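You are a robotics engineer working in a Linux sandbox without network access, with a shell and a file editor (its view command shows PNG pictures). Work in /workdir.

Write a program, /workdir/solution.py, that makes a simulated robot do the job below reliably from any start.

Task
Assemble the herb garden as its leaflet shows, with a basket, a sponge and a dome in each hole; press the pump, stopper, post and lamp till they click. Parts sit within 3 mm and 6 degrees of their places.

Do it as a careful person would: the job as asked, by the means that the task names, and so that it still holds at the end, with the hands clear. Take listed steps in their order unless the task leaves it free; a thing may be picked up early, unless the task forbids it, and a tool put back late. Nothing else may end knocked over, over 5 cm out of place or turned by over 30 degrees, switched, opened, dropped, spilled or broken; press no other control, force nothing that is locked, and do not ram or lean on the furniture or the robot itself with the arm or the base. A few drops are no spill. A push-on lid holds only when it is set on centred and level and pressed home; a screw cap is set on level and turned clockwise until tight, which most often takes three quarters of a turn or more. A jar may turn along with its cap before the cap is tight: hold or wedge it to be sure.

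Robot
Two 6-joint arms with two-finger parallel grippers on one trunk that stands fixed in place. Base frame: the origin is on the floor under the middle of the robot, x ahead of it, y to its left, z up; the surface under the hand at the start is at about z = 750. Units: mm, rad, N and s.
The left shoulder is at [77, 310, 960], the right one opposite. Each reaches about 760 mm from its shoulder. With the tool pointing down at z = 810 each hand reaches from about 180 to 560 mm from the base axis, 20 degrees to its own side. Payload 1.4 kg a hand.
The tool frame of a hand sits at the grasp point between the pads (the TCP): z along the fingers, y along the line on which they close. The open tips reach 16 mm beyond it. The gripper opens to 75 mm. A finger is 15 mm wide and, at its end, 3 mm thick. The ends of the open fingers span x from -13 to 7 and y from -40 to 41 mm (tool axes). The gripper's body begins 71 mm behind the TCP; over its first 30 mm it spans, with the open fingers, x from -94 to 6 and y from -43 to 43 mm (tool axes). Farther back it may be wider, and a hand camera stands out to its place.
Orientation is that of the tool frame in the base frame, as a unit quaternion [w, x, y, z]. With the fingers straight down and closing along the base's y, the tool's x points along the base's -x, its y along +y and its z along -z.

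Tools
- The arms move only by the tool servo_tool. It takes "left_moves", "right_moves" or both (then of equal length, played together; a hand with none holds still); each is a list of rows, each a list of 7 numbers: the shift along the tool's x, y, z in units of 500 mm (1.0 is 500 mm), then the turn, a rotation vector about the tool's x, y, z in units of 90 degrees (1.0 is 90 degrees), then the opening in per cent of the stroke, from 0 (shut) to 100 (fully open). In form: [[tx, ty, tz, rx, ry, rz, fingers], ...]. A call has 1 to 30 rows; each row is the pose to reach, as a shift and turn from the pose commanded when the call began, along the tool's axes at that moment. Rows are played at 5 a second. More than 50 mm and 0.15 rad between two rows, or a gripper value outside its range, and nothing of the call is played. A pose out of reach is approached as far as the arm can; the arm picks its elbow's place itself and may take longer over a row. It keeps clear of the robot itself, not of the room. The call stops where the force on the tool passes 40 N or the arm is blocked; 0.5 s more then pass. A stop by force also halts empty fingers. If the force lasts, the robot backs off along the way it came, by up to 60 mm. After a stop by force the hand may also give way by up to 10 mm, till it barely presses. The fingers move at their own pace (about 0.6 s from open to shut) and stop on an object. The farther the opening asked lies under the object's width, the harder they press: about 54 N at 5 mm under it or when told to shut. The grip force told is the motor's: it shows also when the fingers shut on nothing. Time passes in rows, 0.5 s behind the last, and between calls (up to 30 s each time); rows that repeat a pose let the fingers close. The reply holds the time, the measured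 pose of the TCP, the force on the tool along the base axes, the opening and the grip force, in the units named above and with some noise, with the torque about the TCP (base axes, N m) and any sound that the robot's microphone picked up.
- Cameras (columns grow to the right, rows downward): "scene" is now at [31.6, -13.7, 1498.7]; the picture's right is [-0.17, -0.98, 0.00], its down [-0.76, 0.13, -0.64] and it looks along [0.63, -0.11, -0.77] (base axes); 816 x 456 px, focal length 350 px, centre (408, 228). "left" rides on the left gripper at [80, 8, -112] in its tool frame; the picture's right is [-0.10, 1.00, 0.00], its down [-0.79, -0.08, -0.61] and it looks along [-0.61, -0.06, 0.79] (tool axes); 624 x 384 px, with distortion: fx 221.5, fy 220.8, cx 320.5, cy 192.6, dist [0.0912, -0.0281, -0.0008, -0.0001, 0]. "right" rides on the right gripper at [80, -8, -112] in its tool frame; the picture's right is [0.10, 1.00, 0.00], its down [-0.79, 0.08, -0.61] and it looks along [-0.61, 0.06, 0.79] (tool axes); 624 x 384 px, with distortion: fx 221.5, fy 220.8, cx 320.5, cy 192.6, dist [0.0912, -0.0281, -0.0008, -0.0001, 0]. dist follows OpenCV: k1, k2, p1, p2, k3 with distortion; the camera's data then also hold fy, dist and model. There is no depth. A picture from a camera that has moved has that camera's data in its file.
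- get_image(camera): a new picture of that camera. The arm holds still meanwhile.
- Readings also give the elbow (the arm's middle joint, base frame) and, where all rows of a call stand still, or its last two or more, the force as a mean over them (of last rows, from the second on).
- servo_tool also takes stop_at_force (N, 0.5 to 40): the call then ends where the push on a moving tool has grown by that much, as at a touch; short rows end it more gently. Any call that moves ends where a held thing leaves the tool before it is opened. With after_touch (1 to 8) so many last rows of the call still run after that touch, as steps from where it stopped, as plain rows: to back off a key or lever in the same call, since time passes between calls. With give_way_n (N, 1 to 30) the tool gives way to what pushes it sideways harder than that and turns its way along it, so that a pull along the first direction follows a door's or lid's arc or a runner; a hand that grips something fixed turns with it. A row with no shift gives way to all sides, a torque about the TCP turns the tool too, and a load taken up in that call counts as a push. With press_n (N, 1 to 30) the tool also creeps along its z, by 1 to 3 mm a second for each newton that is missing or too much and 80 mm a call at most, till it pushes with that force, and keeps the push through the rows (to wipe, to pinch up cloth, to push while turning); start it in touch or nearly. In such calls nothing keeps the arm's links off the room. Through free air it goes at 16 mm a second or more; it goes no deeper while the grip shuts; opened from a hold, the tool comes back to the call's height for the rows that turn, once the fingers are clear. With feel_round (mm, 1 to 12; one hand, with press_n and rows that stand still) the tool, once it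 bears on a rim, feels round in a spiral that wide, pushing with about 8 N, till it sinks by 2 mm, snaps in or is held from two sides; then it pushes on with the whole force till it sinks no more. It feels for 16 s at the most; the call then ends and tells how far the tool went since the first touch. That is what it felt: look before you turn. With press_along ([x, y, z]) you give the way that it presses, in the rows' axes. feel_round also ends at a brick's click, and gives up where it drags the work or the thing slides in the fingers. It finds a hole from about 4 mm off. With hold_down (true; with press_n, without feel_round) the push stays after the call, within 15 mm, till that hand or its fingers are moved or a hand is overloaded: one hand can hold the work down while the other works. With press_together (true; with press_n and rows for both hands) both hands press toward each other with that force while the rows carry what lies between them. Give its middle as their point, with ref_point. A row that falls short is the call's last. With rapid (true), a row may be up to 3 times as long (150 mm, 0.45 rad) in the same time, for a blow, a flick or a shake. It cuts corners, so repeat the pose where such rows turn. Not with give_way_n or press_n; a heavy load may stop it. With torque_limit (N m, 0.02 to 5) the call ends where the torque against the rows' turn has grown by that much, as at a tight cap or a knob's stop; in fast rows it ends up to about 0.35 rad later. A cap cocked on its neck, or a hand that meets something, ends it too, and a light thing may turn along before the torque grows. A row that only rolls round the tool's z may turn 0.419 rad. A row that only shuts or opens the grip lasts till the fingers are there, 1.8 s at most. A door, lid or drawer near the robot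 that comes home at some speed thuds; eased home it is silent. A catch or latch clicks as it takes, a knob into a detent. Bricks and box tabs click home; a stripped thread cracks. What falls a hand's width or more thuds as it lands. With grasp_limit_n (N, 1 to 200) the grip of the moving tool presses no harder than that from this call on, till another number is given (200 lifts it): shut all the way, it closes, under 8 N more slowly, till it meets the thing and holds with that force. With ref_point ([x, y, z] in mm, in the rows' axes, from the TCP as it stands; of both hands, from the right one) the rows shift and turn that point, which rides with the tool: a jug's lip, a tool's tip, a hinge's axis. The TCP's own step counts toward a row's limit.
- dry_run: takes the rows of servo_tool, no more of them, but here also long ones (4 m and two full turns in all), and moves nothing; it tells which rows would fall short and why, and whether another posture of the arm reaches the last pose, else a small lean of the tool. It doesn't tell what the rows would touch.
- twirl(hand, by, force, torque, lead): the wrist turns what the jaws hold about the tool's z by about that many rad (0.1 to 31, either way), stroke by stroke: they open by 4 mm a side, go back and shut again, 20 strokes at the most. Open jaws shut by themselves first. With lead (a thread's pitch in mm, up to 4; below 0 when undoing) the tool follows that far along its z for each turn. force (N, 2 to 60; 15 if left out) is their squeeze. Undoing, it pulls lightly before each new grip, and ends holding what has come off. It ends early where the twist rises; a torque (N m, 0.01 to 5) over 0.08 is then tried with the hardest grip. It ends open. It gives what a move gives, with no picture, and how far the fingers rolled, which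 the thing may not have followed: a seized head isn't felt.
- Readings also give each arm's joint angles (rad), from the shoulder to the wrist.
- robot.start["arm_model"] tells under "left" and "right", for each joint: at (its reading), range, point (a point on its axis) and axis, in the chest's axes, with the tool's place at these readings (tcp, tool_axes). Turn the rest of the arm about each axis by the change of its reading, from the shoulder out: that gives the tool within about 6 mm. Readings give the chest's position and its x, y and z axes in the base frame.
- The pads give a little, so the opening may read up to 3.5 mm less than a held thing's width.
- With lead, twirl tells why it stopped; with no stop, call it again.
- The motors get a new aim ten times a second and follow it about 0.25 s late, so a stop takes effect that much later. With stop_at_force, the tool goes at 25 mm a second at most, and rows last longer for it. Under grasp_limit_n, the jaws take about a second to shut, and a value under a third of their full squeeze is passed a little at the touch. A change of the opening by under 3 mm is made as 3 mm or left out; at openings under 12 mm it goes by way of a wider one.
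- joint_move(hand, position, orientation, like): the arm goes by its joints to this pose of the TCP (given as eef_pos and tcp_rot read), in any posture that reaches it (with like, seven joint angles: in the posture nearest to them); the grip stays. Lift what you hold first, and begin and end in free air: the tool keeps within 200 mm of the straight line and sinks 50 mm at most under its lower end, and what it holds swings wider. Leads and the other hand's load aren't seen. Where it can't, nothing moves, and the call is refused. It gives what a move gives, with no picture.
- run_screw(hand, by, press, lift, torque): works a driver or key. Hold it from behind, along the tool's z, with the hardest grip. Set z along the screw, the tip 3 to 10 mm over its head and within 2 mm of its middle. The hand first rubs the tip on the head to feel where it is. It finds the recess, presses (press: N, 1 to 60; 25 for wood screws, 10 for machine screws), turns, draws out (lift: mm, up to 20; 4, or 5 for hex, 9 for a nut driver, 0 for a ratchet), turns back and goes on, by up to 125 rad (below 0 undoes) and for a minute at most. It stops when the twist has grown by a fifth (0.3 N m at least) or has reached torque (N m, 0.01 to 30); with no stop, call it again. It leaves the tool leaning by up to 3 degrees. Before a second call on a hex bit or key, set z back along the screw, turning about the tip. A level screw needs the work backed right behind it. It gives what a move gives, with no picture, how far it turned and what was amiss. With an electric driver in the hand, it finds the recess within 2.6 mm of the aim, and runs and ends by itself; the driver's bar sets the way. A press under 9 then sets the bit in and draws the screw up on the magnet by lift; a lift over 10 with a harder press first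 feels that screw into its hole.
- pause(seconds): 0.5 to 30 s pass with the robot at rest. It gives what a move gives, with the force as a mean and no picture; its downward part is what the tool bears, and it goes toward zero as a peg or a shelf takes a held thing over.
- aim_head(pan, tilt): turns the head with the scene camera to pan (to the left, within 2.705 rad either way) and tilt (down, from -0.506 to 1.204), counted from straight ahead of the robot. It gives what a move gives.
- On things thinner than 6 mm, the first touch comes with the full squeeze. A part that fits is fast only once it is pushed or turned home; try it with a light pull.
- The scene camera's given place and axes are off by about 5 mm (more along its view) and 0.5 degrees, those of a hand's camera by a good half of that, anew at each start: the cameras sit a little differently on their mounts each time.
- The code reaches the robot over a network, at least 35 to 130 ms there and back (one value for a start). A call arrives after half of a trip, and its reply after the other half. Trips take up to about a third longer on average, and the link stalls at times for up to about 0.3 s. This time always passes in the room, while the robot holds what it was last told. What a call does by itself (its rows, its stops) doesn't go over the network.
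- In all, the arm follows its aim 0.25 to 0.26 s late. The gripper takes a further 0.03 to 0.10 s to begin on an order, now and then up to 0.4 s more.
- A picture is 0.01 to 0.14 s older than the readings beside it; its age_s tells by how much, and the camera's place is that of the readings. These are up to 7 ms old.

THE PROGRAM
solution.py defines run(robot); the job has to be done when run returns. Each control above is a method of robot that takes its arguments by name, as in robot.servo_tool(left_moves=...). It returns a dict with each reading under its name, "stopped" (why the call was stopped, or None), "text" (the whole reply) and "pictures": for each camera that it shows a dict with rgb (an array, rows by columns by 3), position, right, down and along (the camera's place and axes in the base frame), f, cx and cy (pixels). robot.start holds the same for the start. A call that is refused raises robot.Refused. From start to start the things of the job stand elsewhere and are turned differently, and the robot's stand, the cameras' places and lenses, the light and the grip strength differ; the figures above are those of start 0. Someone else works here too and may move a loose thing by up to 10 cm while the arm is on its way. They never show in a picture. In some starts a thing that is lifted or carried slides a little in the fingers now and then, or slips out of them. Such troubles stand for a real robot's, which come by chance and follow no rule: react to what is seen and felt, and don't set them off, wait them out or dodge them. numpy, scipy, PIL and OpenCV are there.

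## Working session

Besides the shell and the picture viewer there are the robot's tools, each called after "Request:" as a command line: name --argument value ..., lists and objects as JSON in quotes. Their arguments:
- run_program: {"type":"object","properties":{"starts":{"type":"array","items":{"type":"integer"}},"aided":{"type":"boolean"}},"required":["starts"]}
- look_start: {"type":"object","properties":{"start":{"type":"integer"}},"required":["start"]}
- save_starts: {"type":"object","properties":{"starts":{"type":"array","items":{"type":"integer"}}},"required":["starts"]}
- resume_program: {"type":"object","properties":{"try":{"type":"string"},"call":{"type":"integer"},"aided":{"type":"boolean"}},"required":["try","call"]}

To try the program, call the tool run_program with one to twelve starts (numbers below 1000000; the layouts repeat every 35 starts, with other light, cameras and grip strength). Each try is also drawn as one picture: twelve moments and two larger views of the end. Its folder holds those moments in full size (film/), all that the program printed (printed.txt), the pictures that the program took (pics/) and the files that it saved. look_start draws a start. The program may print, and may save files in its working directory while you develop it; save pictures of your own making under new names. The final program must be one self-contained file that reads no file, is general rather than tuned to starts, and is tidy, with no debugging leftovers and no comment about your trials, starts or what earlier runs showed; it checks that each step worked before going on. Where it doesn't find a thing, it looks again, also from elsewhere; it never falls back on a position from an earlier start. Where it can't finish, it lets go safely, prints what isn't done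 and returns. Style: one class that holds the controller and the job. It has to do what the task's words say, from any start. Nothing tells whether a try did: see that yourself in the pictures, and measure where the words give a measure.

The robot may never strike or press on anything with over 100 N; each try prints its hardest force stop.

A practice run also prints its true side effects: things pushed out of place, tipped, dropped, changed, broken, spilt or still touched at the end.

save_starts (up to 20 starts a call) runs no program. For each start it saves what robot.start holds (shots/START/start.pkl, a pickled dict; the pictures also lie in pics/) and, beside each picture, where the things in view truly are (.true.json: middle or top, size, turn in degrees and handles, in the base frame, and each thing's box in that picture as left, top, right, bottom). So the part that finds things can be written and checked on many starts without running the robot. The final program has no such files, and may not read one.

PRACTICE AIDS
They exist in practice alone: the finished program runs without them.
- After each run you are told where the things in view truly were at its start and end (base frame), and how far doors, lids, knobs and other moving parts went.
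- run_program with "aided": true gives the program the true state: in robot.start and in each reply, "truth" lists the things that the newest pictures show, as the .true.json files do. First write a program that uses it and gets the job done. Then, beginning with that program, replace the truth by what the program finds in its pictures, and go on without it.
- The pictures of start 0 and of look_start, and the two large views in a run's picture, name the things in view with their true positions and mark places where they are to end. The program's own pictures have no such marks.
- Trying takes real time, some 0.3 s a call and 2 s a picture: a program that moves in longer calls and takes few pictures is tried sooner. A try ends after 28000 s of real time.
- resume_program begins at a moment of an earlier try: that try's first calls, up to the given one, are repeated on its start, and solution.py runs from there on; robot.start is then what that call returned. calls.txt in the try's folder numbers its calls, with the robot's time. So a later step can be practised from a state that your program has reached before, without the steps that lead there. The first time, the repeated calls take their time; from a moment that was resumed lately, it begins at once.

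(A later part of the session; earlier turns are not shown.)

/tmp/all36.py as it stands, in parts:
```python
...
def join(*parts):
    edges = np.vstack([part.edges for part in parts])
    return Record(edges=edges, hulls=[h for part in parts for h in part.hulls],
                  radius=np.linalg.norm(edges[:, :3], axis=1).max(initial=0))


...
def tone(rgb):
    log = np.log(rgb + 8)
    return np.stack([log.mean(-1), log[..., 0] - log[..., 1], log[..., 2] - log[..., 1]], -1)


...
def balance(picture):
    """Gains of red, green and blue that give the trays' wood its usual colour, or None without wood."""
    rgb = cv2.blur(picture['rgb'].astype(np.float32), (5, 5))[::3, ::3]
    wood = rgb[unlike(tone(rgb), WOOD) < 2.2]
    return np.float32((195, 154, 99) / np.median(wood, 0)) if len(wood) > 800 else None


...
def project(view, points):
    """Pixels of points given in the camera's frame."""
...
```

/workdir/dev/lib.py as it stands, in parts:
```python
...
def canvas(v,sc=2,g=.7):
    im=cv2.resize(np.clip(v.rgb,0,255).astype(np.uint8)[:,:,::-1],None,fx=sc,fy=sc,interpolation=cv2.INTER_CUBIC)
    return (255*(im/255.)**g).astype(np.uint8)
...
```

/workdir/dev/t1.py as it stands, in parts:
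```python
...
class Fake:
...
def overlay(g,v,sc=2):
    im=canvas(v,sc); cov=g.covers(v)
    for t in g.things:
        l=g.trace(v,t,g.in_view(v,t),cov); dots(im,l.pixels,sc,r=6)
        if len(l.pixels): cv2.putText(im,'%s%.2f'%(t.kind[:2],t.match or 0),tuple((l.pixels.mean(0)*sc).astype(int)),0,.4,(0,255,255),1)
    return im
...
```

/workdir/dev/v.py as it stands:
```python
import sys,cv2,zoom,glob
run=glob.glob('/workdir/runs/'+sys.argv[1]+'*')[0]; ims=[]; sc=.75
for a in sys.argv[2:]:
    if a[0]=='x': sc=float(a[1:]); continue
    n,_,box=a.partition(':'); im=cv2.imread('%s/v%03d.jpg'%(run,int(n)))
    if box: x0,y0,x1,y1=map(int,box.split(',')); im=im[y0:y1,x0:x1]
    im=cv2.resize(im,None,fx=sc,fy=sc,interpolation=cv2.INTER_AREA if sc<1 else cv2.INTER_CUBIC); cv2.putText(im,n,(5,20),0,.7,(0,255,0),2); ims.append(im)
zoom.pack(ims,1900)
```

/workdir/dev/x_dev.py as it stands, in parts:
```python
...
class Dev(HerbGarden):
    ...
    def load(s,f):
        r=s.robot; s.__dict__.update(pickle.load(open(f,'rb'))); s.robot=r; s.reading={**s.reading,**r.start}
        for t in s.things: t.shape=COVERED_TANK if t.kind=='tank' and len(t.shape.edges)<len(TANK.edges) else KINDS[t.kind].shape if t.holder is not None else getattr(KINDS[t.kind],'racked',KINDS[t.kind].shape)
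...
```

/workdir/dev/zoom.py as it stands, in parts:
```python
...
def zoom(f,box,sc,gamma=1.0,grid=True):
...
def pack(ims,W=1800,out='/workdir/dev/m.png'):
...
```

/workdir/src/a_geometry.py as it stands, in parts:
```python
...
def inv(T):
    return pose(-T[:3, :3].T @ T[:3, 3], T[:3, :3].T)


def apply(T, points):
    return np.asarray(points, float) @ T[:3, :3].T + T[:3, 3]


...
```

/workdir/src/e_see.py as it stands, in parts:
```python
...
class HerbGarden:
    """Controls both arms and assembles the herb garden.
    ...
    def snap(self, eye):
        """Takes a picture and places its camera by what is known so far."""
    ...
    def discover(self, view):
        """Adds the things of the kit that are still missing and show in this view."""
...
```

View /workdir/dev/m.png

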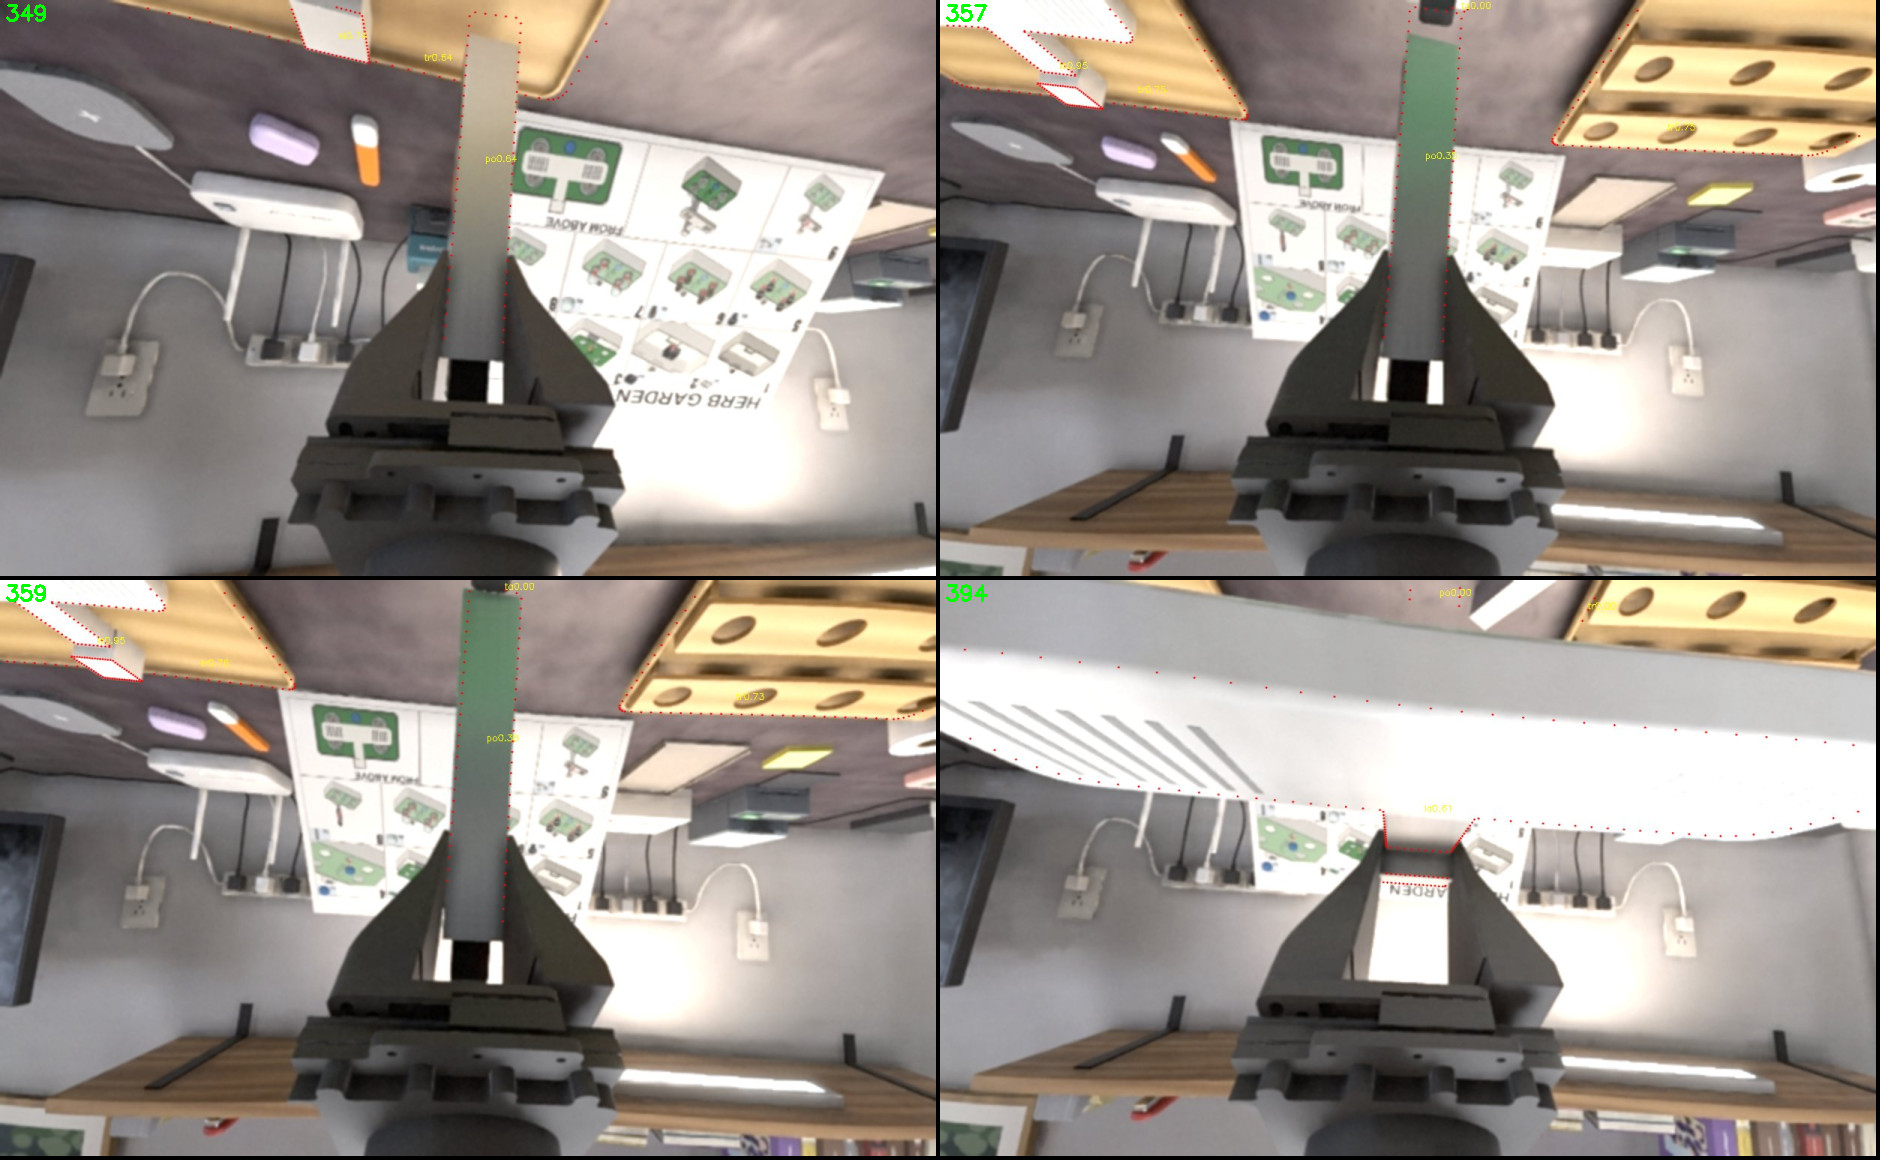

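```bash
cd /workdir/dev; python3 v.py 014_start1 341 344 383 385 x0.75; cp m.png m1.png; python3 v.py 014_start4 3:400,300,1250,800 5 9 x0.75
```

```text
(no output)
```

View /workdir/dev/m1.png

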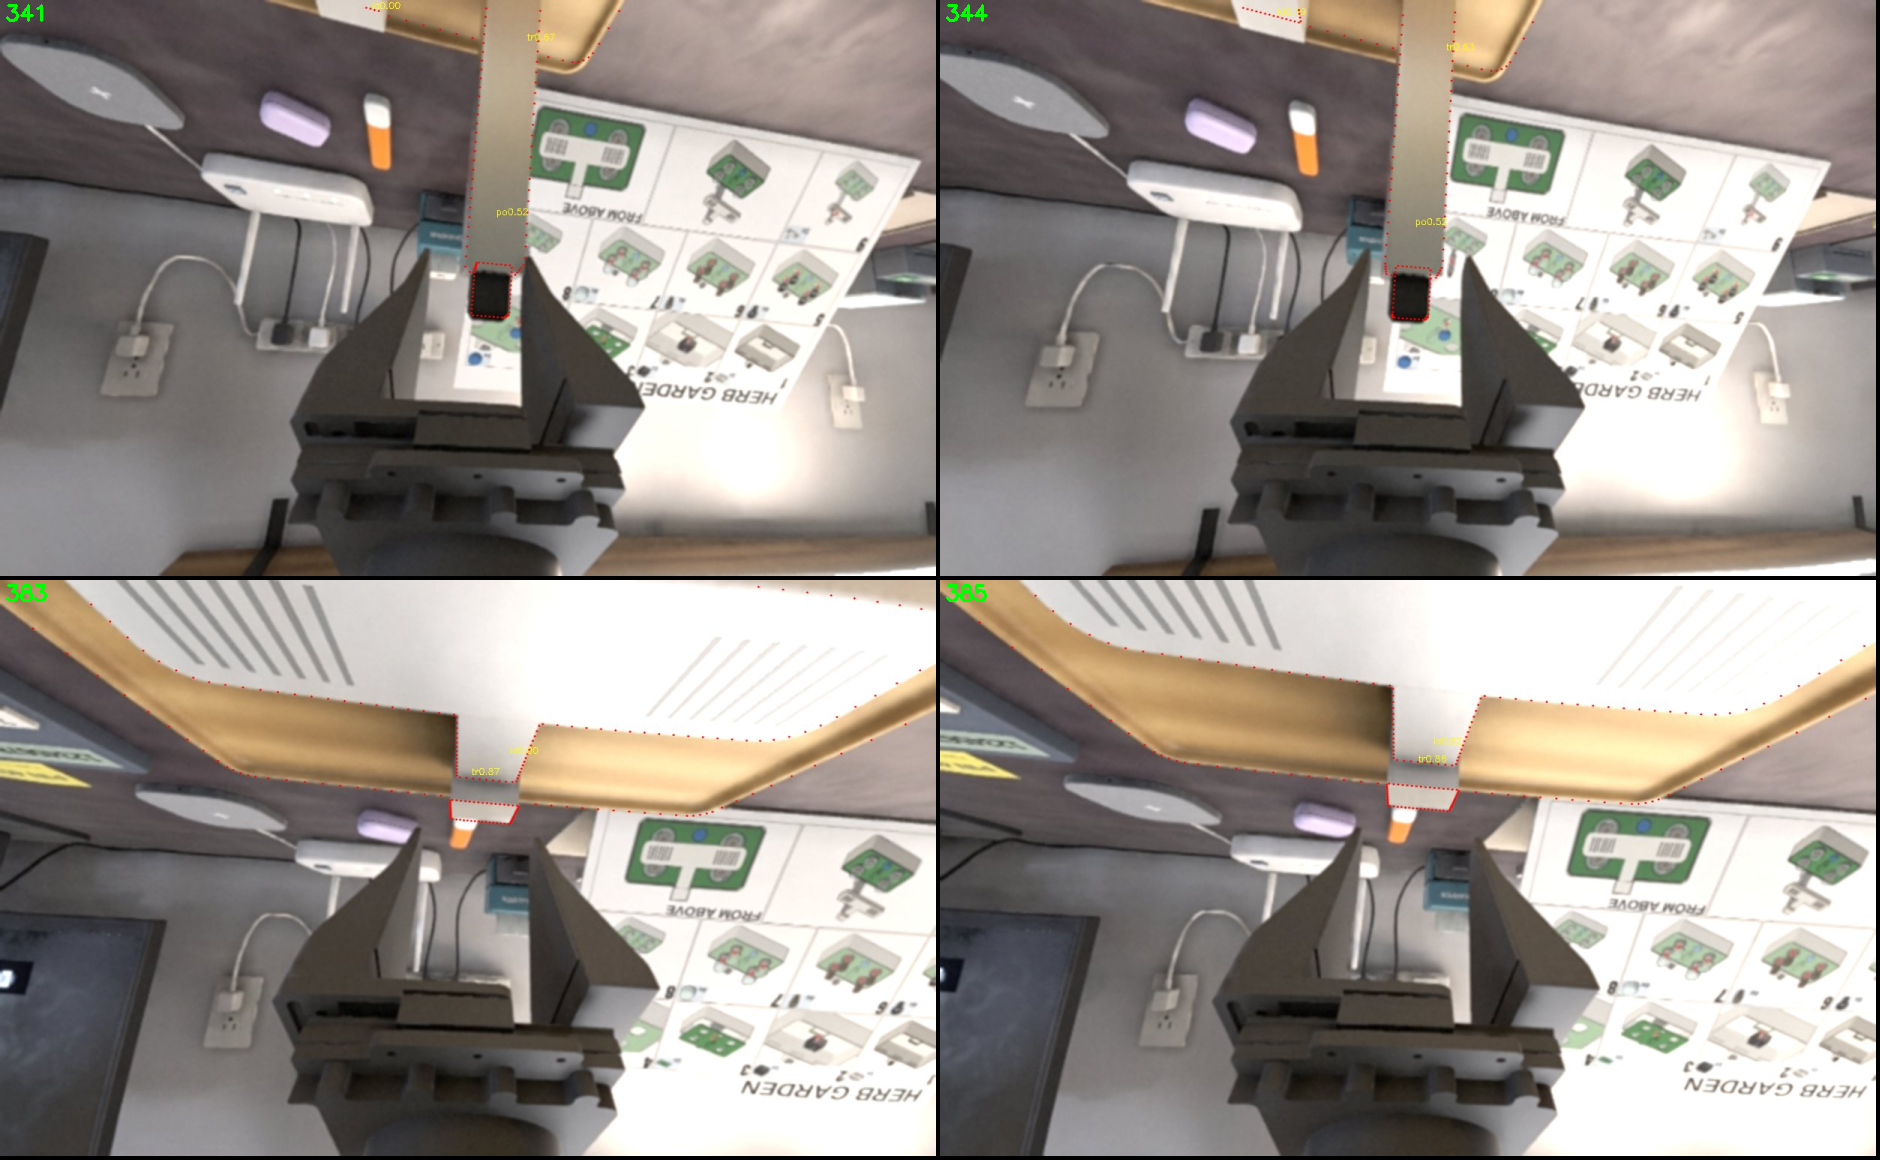

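View /workdir/dev/m.png

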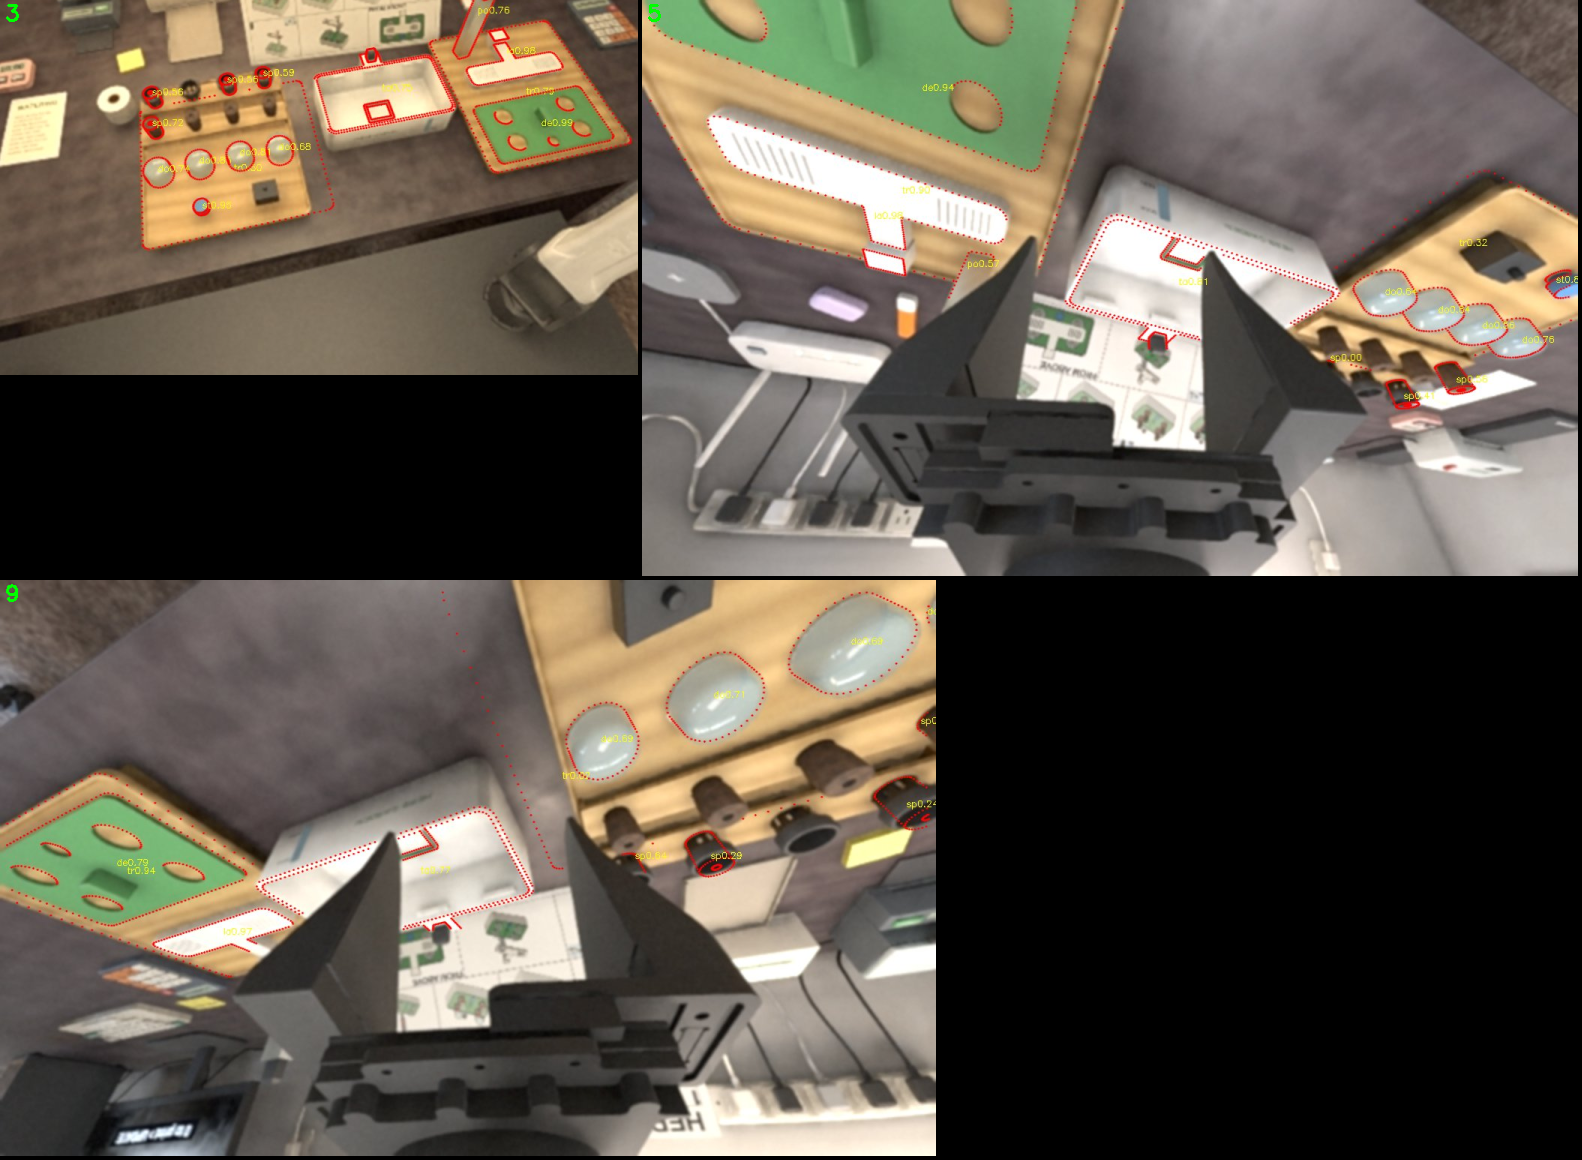

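```bash
cd /workdir; python3 - <<'EOF'
import json,glob,collections
c=collections.Counter()
for f in glob.glob('shots/*/pics/*.true.json')+glob.glob('runs/*/pics/*.true.json'):
    d=json.load(open(f))
    L=d if isinstance(d,list) else d.get('things',d)
    for t in L:
        if isinstance(t,dict): c[(t['name'],tuple(t.get('size',())))]+=1
for k in sorted(c): print(k,c[k])
import pickle
for f in glob.glob('runs/*/log.pkl'):
    s,log=pickle.load(open(f,'rb'))
    seen=set()
    for n,k,o in log:
        for t in o.get('truth') or []:
            if 'lamp' in t['name'] and 'tray' not in t['name']:
                key=(t['name'],tuple(t['size']),t['tilt'])
                if key not in seen: seen.add(key); print(f,t)
EOF
ls runs/014_start1/pics | tail -40
```

```text
('filler stopper', (26.0, 26.0, 20.0)) 105
('garden tank', (240.0, 165.0, 97.0)) 105
('net basket', (40.0, 40.0, 48.0)) 420
('planting deck', (230.0, 125.0, 27.0)) 105
('seed sponge', (27.0, 27.0, 55.0)) 420
('sprouting dome', (48.0, 48.0, 36.0)) 420
('water pump', (42.0, 32.0, 42.0)) 105
373_left.json
373_left.png
376_left.json
376_left.png
378_left.json
378_left.png
382_left.json
382_left.png
387_right.json
387_right.png
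390_right.json
390_right.png
395_right.json
395_right.png
397_right.json
397_right.png
399_right.json
399_right.png
404_right.json
404_right.png
406_right.json
406_right.png
410_right.json
410_right.png
431_right.json
431_right.png
433_right.json
433_right.png
437_right.json
437_right.png
439_right.json
439_right.png
442_right.json
442_right.png
444_right.json
444_right.png
448_right.json
448_right.png
469_scene.json
469_scene.pngTraceback (most recent call last):
  File "<stdin>", line 11, in <module>
ValueError: too many values to unpack (expected 2)
```

```bash
cd /workdir; python3 - <<'EOF'
import pickle,glob
seen=set()
for f in sorted(glob.glob('runs/*/log.pkl')):
    d=pickle.load(open(f,'rb'))
    if len(d)!=2: continue
    s,log=d
    for i,(n,k,o) in enumerate(log):
        for t in o.get('truth') or []:
            if 'lamp' in t['name']:
                key=(f,t['name'],tuple(t['size']),tuple(t['centre']))
                if key not in seen and '014' in f: seen.add(key); print(f,i+1,n,t)
EOF
cd dev; cat zoom.py; python3 - <<'EOF'
import cv2,numpy as np
ims=[]
for n,box in (('390_right',(270,0,380,240)),('395_right',(270,0,380,280)),('404_right',(270,0,380,280))):
    im=cv2.imread('/workdir/runs/014_start1/pics/%s.png'%n); x0,y0,x1,y1=box
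    im=cv2.resize(im[y0:y1,x0:x1],None,fx=4,fy=4,interpolation=cv2.INTER_CUBIC); ims.append((255*(im/255.)**.7).astype(np.uint8))
import zoom; zoom.pack(ims,1900)
EOF
```

```text
runs/014_start1/log.pkl 420 get_image {'name': 'lamp post', 'centre': [480.0, -71.0, 784.0], 'size': [27.0, 21.0, 182.0], 'yaw': 146.0, 'tilt': 77, 'foot_top_z': [750.0, 818.0]}
import sys,cv2,numpy as np
def zoom(f,box,sc,gamma=1.0,grid=True):
    im=cv2.imread(f) if isinstance(f,str) else f
    x0,y0,x1,y1=box; im=im[y0:y1,x0:x1]
    im=cv2.resize(im,None,fx=sc,fy=sc,interpolation=cv2.INTER_CUBIC)
    im=(255*(im/255.)**gamma).astype(np.uint8)
    if grid:
        st=10 if sc>=4 else 20
        for x in range((x0+st-1)//st*st,x1,st):
            X=int((x-x0+.5)*sc); cv2.line(im,(X,0),(X,6),(0,255,255),1)
            if x%(2*st)==0: cv2.putText(im,str(x),(X-12,18),0,0.4,(0,255,255),1)
        for y in range((y0+st-1)//st*st,y1,st):
            Y=int((y-y0+.5)*sc); cv2.line(im,(0,Y),(6,Y),(0,255,255),1)
            if y%(2*st)==0: cv2.putText(im,str(y),(8,Y+4),0,0.4,(0,255,255),1)
    return im
def pack(ims,W=1800,out='/workdir/dev/m.png'):
    rows=[];cur=[];w=0
    for i in ims:
        if cur and w+i.shape[1]>W: rows.append(cur);cur=[];w=0
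        cur.append(i);w+=i.shape[1]+4
    rows.append(cur);R=[]
    for r in rows:
        H=max(i.shape[0] for i in r)+4
        R.append(np.hstack([np.pad(i,((0,H-i.shape[0]),(0,4),(0,0))) for i in r]))
    Wm=max(r.shape[1] for r in R)
    cv2.imwrite(out,np.vstack([np.pad(r,((0,0),(0,Wm-r.shape[1]),(0,0))) for r in R]))
```

View /workdir/dev/m.png

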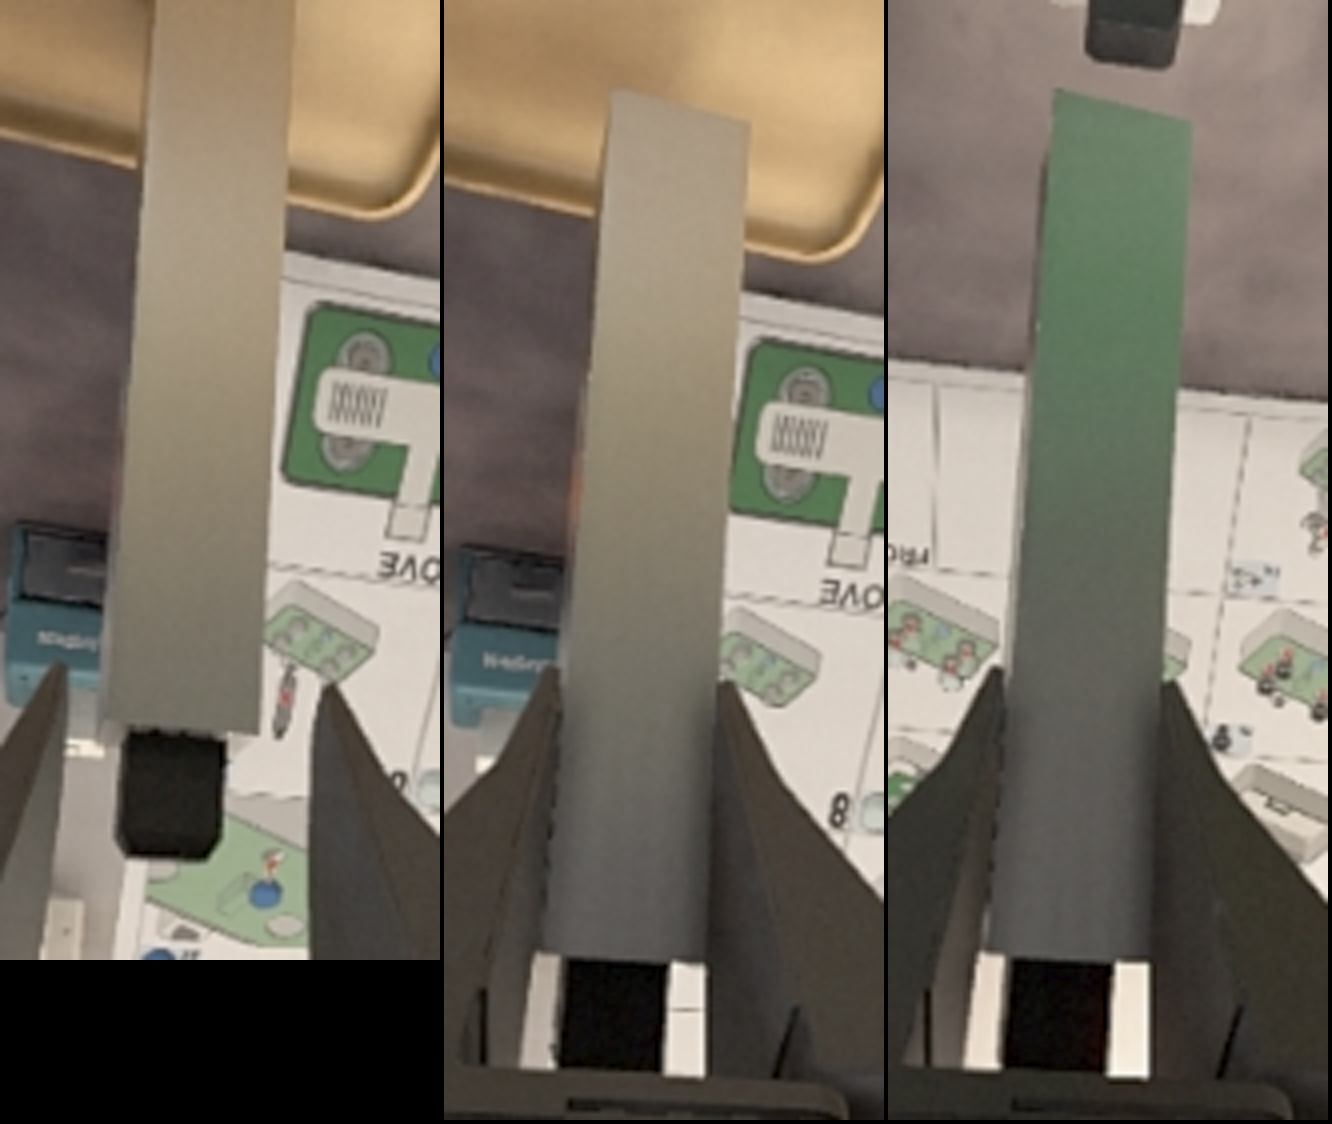

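```bash
cd /workdir; for d in runs/010* runs/012* runs/014*; do echo $d $(stat -c %y $d/solution.py | cut -c12-19) $(ls -tr $d/v*.jpg 2>/dev/null | head -1 | xargs -r stat -c %y | cut -c12-19) $(stat -c %y $d/log.pkl | cut -c12-19) $(stat -c %y $d/film.png | cut -c12-19) $(tail -1 $d/calls.txt | cut -c1-60); done; python3 - <<'EOF'
import json,glob
for s in range(35):
    f=glob.glob('shots/%d/pics/*scene.true.json'%s)
    if not f: continue
    d=json.load(open(f[0])); L=d if isinstance(d,list) else d.get('things',d)
    g=lambda n:[t for t in L if n in t['name']]
    k=[x for x in ('centre','middle') if x in L[0]][0]
    print(s,'tank',g('tank')[0][k][:2],g('tank')[0]['yaw'],'deck',g('deck')[0][k][:2],g('deck')[0]['yaw'],'pump',g('pump')[0][k][:2],'bask',g('basket')[0][k][:2],g('basket')[-1][k][:2],g('basket')[0]['yaw'])
EOF
head -30 runs/014_start1/calls.txt | cut -c1-150
```

```text
runs/010_start1 20:49:18 20:49:45 00:00:00 12 31.7 s get_image
runs/010_start12 20:49:18 20:49:45 00:00:00 12 30.7 s get_image
runs/010_start23 20:49:18 20:49:45 00:00:00 12 30.8 s get_image
runs/010_start27 20:49:38 20:50:05 00:00:00 12 30.6 s get_image
runs/010_start3 20:49:18 20:49:45 00:00:00 12 31.5 s get_image
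runs/010_start7 20:49:38 20:50:05 00:00:00 12 31.5 s get_image
runs/012_start1 21:29:38 21:29:53 21:37:00 00:00:00 177 347.2 s get_image
runs/014_start1 21:55:11 21:55:26 22:12:07 00:00:00 420 810.8 s get_image
runs/014_start4 21:55:12 21:55:26 21:56:20 00:00:00 24 63.6 s get_image
0 tank [525.0, -134.0] 76.0 deck [398.0, -445.0] -90.0 pump [370.0, 95.0] bask [600.0, 271.0] [600.0, 58.0] -90.0
1 tank [527.0, -197.0] -79.0 deck [398.0, -495.0] -90.0 pump [353.0, 29.0] bask [574.0, 217.0] [585.0, 4.0] -87.0
2 tank [497.0, -263.0] -95.0 deck [348.0, -545.0] -90.0 pump [309.0, -12.0] bask [534.0, 170.0] [540.0, -43.0] -89.0
3 tank [509.0, -51.0] -90.0 deck [398.0, -345.0] -90.0 pump [370.0, 195.0] bask [600.0, 371.0] [600.0, 158.0] -90.0
4 tank [468.0, -254.0] -90.0 deck [348.0, -545.0] -90.0 pump [320.0, -5.0] bask [550.0, 171.0] [550.0, -42.0] -90.0
5 tank [479.0, -85.0] -111.0 deck [348.0, -395.0] -90.0 pump [320.0, 145.0] bask [550.0, 321.0] [550.0, 108.0] -90.0
6 tank [519.0, -204.0] -79.0 deck [398.0, -495.0] -90.0 pump [370.0, 45.0] bask [600.0, 221.0] [600.0, 8.0] -90.0
7 tank [467.0, -43.0] -56.0 deck [348.0, -345.0] -90.0 pump [320.0, 195.0] bask [550.0, 371.0] [550.0, 158.0] -90.0
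8 tank [420.0, -132.0] -100.0 deck [295.0, -453.0] -89.0 pump [270.0, 95.0] bask [500.0, 271.0] [500.0, 58.0] -90.0
9 tank [427.0, -207.0] -89.0 deck [292.0, -500.0] -90.0 pump [270.0, 45.0] bask [500.0, 221.0] [500.0, 8.0] -90.0
10 tank [482.0, -94.0] 90.0 deck [348.0, -395.0] -90.0 pump [320.0, 145.0] bask [550.0, 321.0] [550.0, 108.0] -90.0
11 tank [516.0, -179.0] -90.0 deck [398.0, -495.0] -90.0 pump [370.0, 45.0] bask [600.0, 221.0] [600.0, 8.0] -90.0
12 tank [505.0, -220.0] 86.0 deck [348.0, -545.0] -90.0 pump [320.0, -5.0] bask [550.0, 171.0] [550.0, -42.0] -90.0
13 tank [441.0, -133.0] -180.0 deck [298.0, -445.0] -90.0 pump [270.0, 95.0] bask [500.0, 271.0] [500.0, 58.0] -90.0
14 tank [459.0, -81.0] -93.0 deck [348.0, -395.0] -90.0 pump [320.0, 145.0] bask [550.0, 321.0] [550.0, 108.0] -90.0
15 tank [473.0, -196.0] -92.0 deck [348.0, -495.0] -90.0 pump [320.0, 45.0] bask [550.0, 221.0] [550.0, 8.0] -90.0
16 tank [417.0, -159.0] -170.0 deck [290.0, -446.0] -91.0 pump [270.0, 95.0] bask [500.0, 271.0] [500.0, 58.0] -90.0
17 tank [396.0, -92.0] -97.0 deck [248.0, -395.0] -90.0 pump [220.0, 145.0] bask [450.0, 321.0] [450.0, 108.0] -90.0
18 tank [461.0, -117.0] -170.0 deck [348.0, -445.0] -90.0 pump [320.0, 95.0] bask [550.0, 271.0] [550.0, 58.0] -90.0
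19 tank [430.0, -166.0] -175.0 deck [298.0, -445.0] -90.0 pump [270.0, 95.0] bask [500.0, 271.0] [500.0, 58.0] -90.0
20 tank [446.0, -103.0] -93.0 deck [298.0, -395.0] -90.0 pump [270.0, 145.0] bask [500.0, 321.0] [500.0, 108.0] -90.0
21 tank [507.0, -191.0] 103.0 deck [348.0, -495.0] -90.0 pump [320.0, 45.0] bask [550.0, 221.0] [550.0, 8.0] -90.0
22 tank [422.0, -87.0] -84.0 deck [298.0, -395.0] -90.0 pump [270.0, 145.0] bask [500.0, 321.0] [500.0, 108.0] -90.0
23 tank [410.0, -127.0] -12.0 deck [284.0, -398.0] -90.0 pump [270.0, 145.0] bask [500.0, 321.0] [500.0, 108.0] -90.0
24 tank [423.0, -153.0] -91.0 deck [298.0, -445.0] -90.0 pump [270.0, 95.0] bask [500.0, 271.0] [500.0, 58.0] -90.0
25 tank [492.0, -196.0] -74.0 deck [348.0, -495.0] -90.0 pump [320.0, 45.0] bask [550.0, 221.0] [550.0, 8.0] -90.0
26 tank [424.0, -125.0] -102.0 deck [298.0, -445.0] -90.0 pump [270.0, 95.0] bask [500.0, 271.0] [500.0, 58.0] -90.0
27 tank [370.0, -188.0] 32.0 deck [248.0, -495.0] -90.0 pump [220.0, 45.0] bask [450.0, 221.0] [450.0, 8.0] -90.0
28 tank [411.0, -238.0] 48.0 deck [298.0, -545.0] -90.0 pump [270.0, -5.0] bask [500.0, 171.0] [500.0, -42.0] -90.0
29 tank [390.0, -78.0] -104.0 deck [248.0, -395.0] -90.0 pump [220.0, 145.0] bask [450.0, 321.0] [450.0, 108.0] -90.0
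30 tank [464.0, -180.0] -82.0 deck [348.0, -495.0] -90.0 pump [320.0, 45.0] bask [550.0, 221.0] [550.0, 8.0] -90.0
31 tank [480.0, -80.0] 90.0 deck [348.0, -395.0] -90.0 pump [320.0, 145.0] bask [550.0, 321.0] [550.0, 108.0] -90.0
32 tank [424.0, -185.0] -71.0 deck [298.0, -495.0] -90.0 pump [270.0, 45.0] bask [500.0, 221.0] [500.0, 8.0] -90.0
33 tank [489.0, -246.0] -95.0 deck [348.0, -545.0] -90.0 pump [320.0, -5.0] bask [550.0, 171.0] [550.0, -42.0] -90.0
34 tank [424.0, -90.0] -91.0 deck [298.0, -395.0] -90.0 pump [270.0, 145.0] bask [500.0, 321.0] [500.0, 108.0] -90.0
1 3.0 s servo_tool
2 6.4 s servo_tool
3 6.5 s get_image
4 20.1 s servo_tool
5 20.3 s get_image
6 24.3 s servo_tool
7 31.1 s servo_tool
8 32.4 s servo_tool
9 32.5 s get_image
10 38.6 s servo_tool
11 45.1 s servo_tool
12 45.2 s get_image
13 48.7 s servo_tool
14 48.8 s get_image
15 50.8 s servo_tool
16 52.1 s servo_tool
17 55.9 s servo_tool
18 57.3 s servo_tool
19 58.5 s servo_tool
20 60.0 s servo_tool
21 61.0 s servo_tool
22 62.8 s servo_tool
23 62.9 s get_image
24 67.6 s servo_tool
25 67.7 s get_image
26 71.3 s servo_tool
27 71.4 s get_image
28 73.4 s servo_tool
29 74.4 s servo_tool
30 76.1 s servo_tool
```

```bash
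cd /workdir/dev; cat lib.py t3.py | head -90; cat t1.py | head -60; ls ../shots | wc -l
```

```text
import glob,pickle,os,sys
os.environ['OPENBLAS_NUM_THREADS']='1'
sys.path.insert(0,'/workdir/dev')
_src=''.join(open(f).read() for f in sorted(glob.glob('/workdir/src/[a-y]_*.py'))); _f='/tmp/all%d.py'%(os.getpid()%50); open(_f,'w').write(_src); exec(compile(_src,_f,'exec'))
np.set_printoptions(suppress=True,linewidth=170,precision=2)
def canvas(v,sc=2,g=.7):
    im=cv2.resize(np.clip(v.rgb,0,255).astype(np.uint8)[:,:,::-1],None,fx=sc,fy=sc,interpolation=cv2.INTER_CUBIC)
    return (255*(im/255.)**g).astype(np.uint8)
def dots(im,uv,sc,col=(0,0,255),r=8):
    for u in uv: cv2.circle(im,tuple(np.round(((u+.5)*sc-.5)*8).astype(int)),r,col,-1,cv2.LINE_AA,3)
from t1 import *
NM={'pump':'water pump','stopper':'filler stopper','basket':'net basket','sponge':'seed sponge','dome':'sprouting dome','deck':'planting deck'}
for s in map(int,sys.argv[1:]):
    st=pickle.load(open(f'/workdir/shots/{s}/start.pkl','rb')); g=HerbGarden(Fake(st)); t0=time.time()
    v=g.snap(g.head); g.discover(v); out=[]
    for k,n in NM.items():
        ts=g.all(k); bad=[t for t in ts if n in L[s] and min(np.linalg.norm(t.T[:2,3]-u['centre'][:2]) for u in L[s][n])>22]
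        out.append('%s %d%s %.2f'%(k[:2],len(ts),'!'*len(bad),min([t.match for t in ts],default=0)))
    p=np.array(L[s]['water pump'][0]['centre'][:2])
    print(s,'%.1f'%(time.time()-t0),*out,[((t.T[:2,3]-p).round().tolist(),round(heading(t.T)),round(float(t.match),2)) for t in g.all('tray')],flush=True)
from lib import *
import zoom,time,lay
L=lay.layouts()
class Fake:
    def __init__(s,start,pics=None): s.start=start; s.pics=pics or start['pictures']
    def get_image(s,camera): return {'pictures':{camera:s.pics[camera]}}
def overlay(g,v,sc=2):
    im=canvas(v,sc); cov=g.covers(v)
    for t in g.things:
        l=g.trace(v,t,g.in_view(v,t),cov); dots(im,l.pixels,sc,r=6)
        if len(l.pixels): cv2.putText(im,'%s%.2f'%(t.kind[:2],t.match or 0),tuple((l.pixels.mean(0)*sc).astype(int)),0,.4,(0,255,255),1)
    return im
if __name__=='__main__':
  ims=[]
  for f in sys.argv[1:]:
    o,st=pickle.load(open(f,'rb')); g=HerbGarden(Fake(st,o['pictures'])); t0=time.time()
    v=g.snap(g.head); g.discover(v); print(time.time()-t0," ".join("%s %.2f"%(t.kind,t.match) for t in g.things)); g.match(v); print(time.time()-t0,g.head.state)
    for t in g.things: print(t.kind,t.T[:3,3].round(),round(heading(t.T)),round(t.match or 0,2),end='; ')
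    ims.append(overlay(g,v,2)[200:800,300:1500])
  zoom.pack(ims,1300)
35
```

```bash
cd /workdir/dev; cat > t5.py <<'EOF'
from t1 import *
def pics(run):
    st,log=pickle.load(open(glob.glob('/workdir/runs/'+run)[0]+'/log.pkl','rb'))
    for n,k,o in log:
        for p in o['pictures'].values(): p['rgb']=cv2.imdecode(p['rgb'],1)
    return st,log
if __name__=='__main__':
  for run in sys.argv[1:]:
    st,log=pics(run); p=[o['pictures']['scene'] for n,k,o in log if 'scene' in o['pictures']][0]
    print(run,'gains',balance(p))
    g=HerbGarden(Fake(st,{'scene':p})); v=g.snap(g.head)
    for t in st.get('truth',[]):
        c=np.array(t['centre'],float); 
        if 'basket' in t['name']: c[2]+=20
        if 'sponge' in t['name']: c[2]+=15
        u=project(v,apply(inv(v.T),c[None]))[0].round().astype(int); print(t['name'],tone(v.rgb[u[1]-1:u[1]+2,u[0]-1:u[0]+2].mean((0,1))))
    g.discover(v); print(" ".join("%s %.2f"%(t.kind,t.match) for t in g.things))
    zoom.pack([overlay(g,v,3)[450:1200,600:1900],canvas(v,3,1)[450:1200,600:1200]],1950)
EOF
python3 t5.py 014_start4
```

```text
014_start4 gains [1.11 1.1  0.96]
garden tank [ 5.35  0.12 -0.25]
planting deck [ 4.14 -0.44 -0.78]
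net basket [ 4.23  0.29 -0.41]
seed sponge [ 3.88  0.42 -0.49]
sprouting dome [ 5.23  0.07 -0.25]
net basket [ 4.54  0.29 -0.46]
seed sponge [ 4.12  0.34 -0.4 ]
sprouting dome [ 5.29  0.08 -0.25]
net basket [ 4.4   0.3  -0.47]
seed sponge [ 4.08  0.36 -0.42]
sprouting dome [ 5.28  0.07 -0.26]
net basket [ 4.33  0.29 -0.47]
seed sponge [ 4.15  0.33 -0.4 ]
sprouting dome [ 5.34  0.07 -0.25]
water pump [ 4.45  0.12 -0.22]
filler stopper [ 4.92 -0.21  0.08]
tray 0.46 tray 0.46 tank 0.43 deck 0.90 lamp 0.56 post 0.59 stopper 0.71 dome 0.60 dome 0.59 dome 0.59 dome 0.53 sponge 0.53 sponge 0.52 sponge 0.51 sponge 0.50
```

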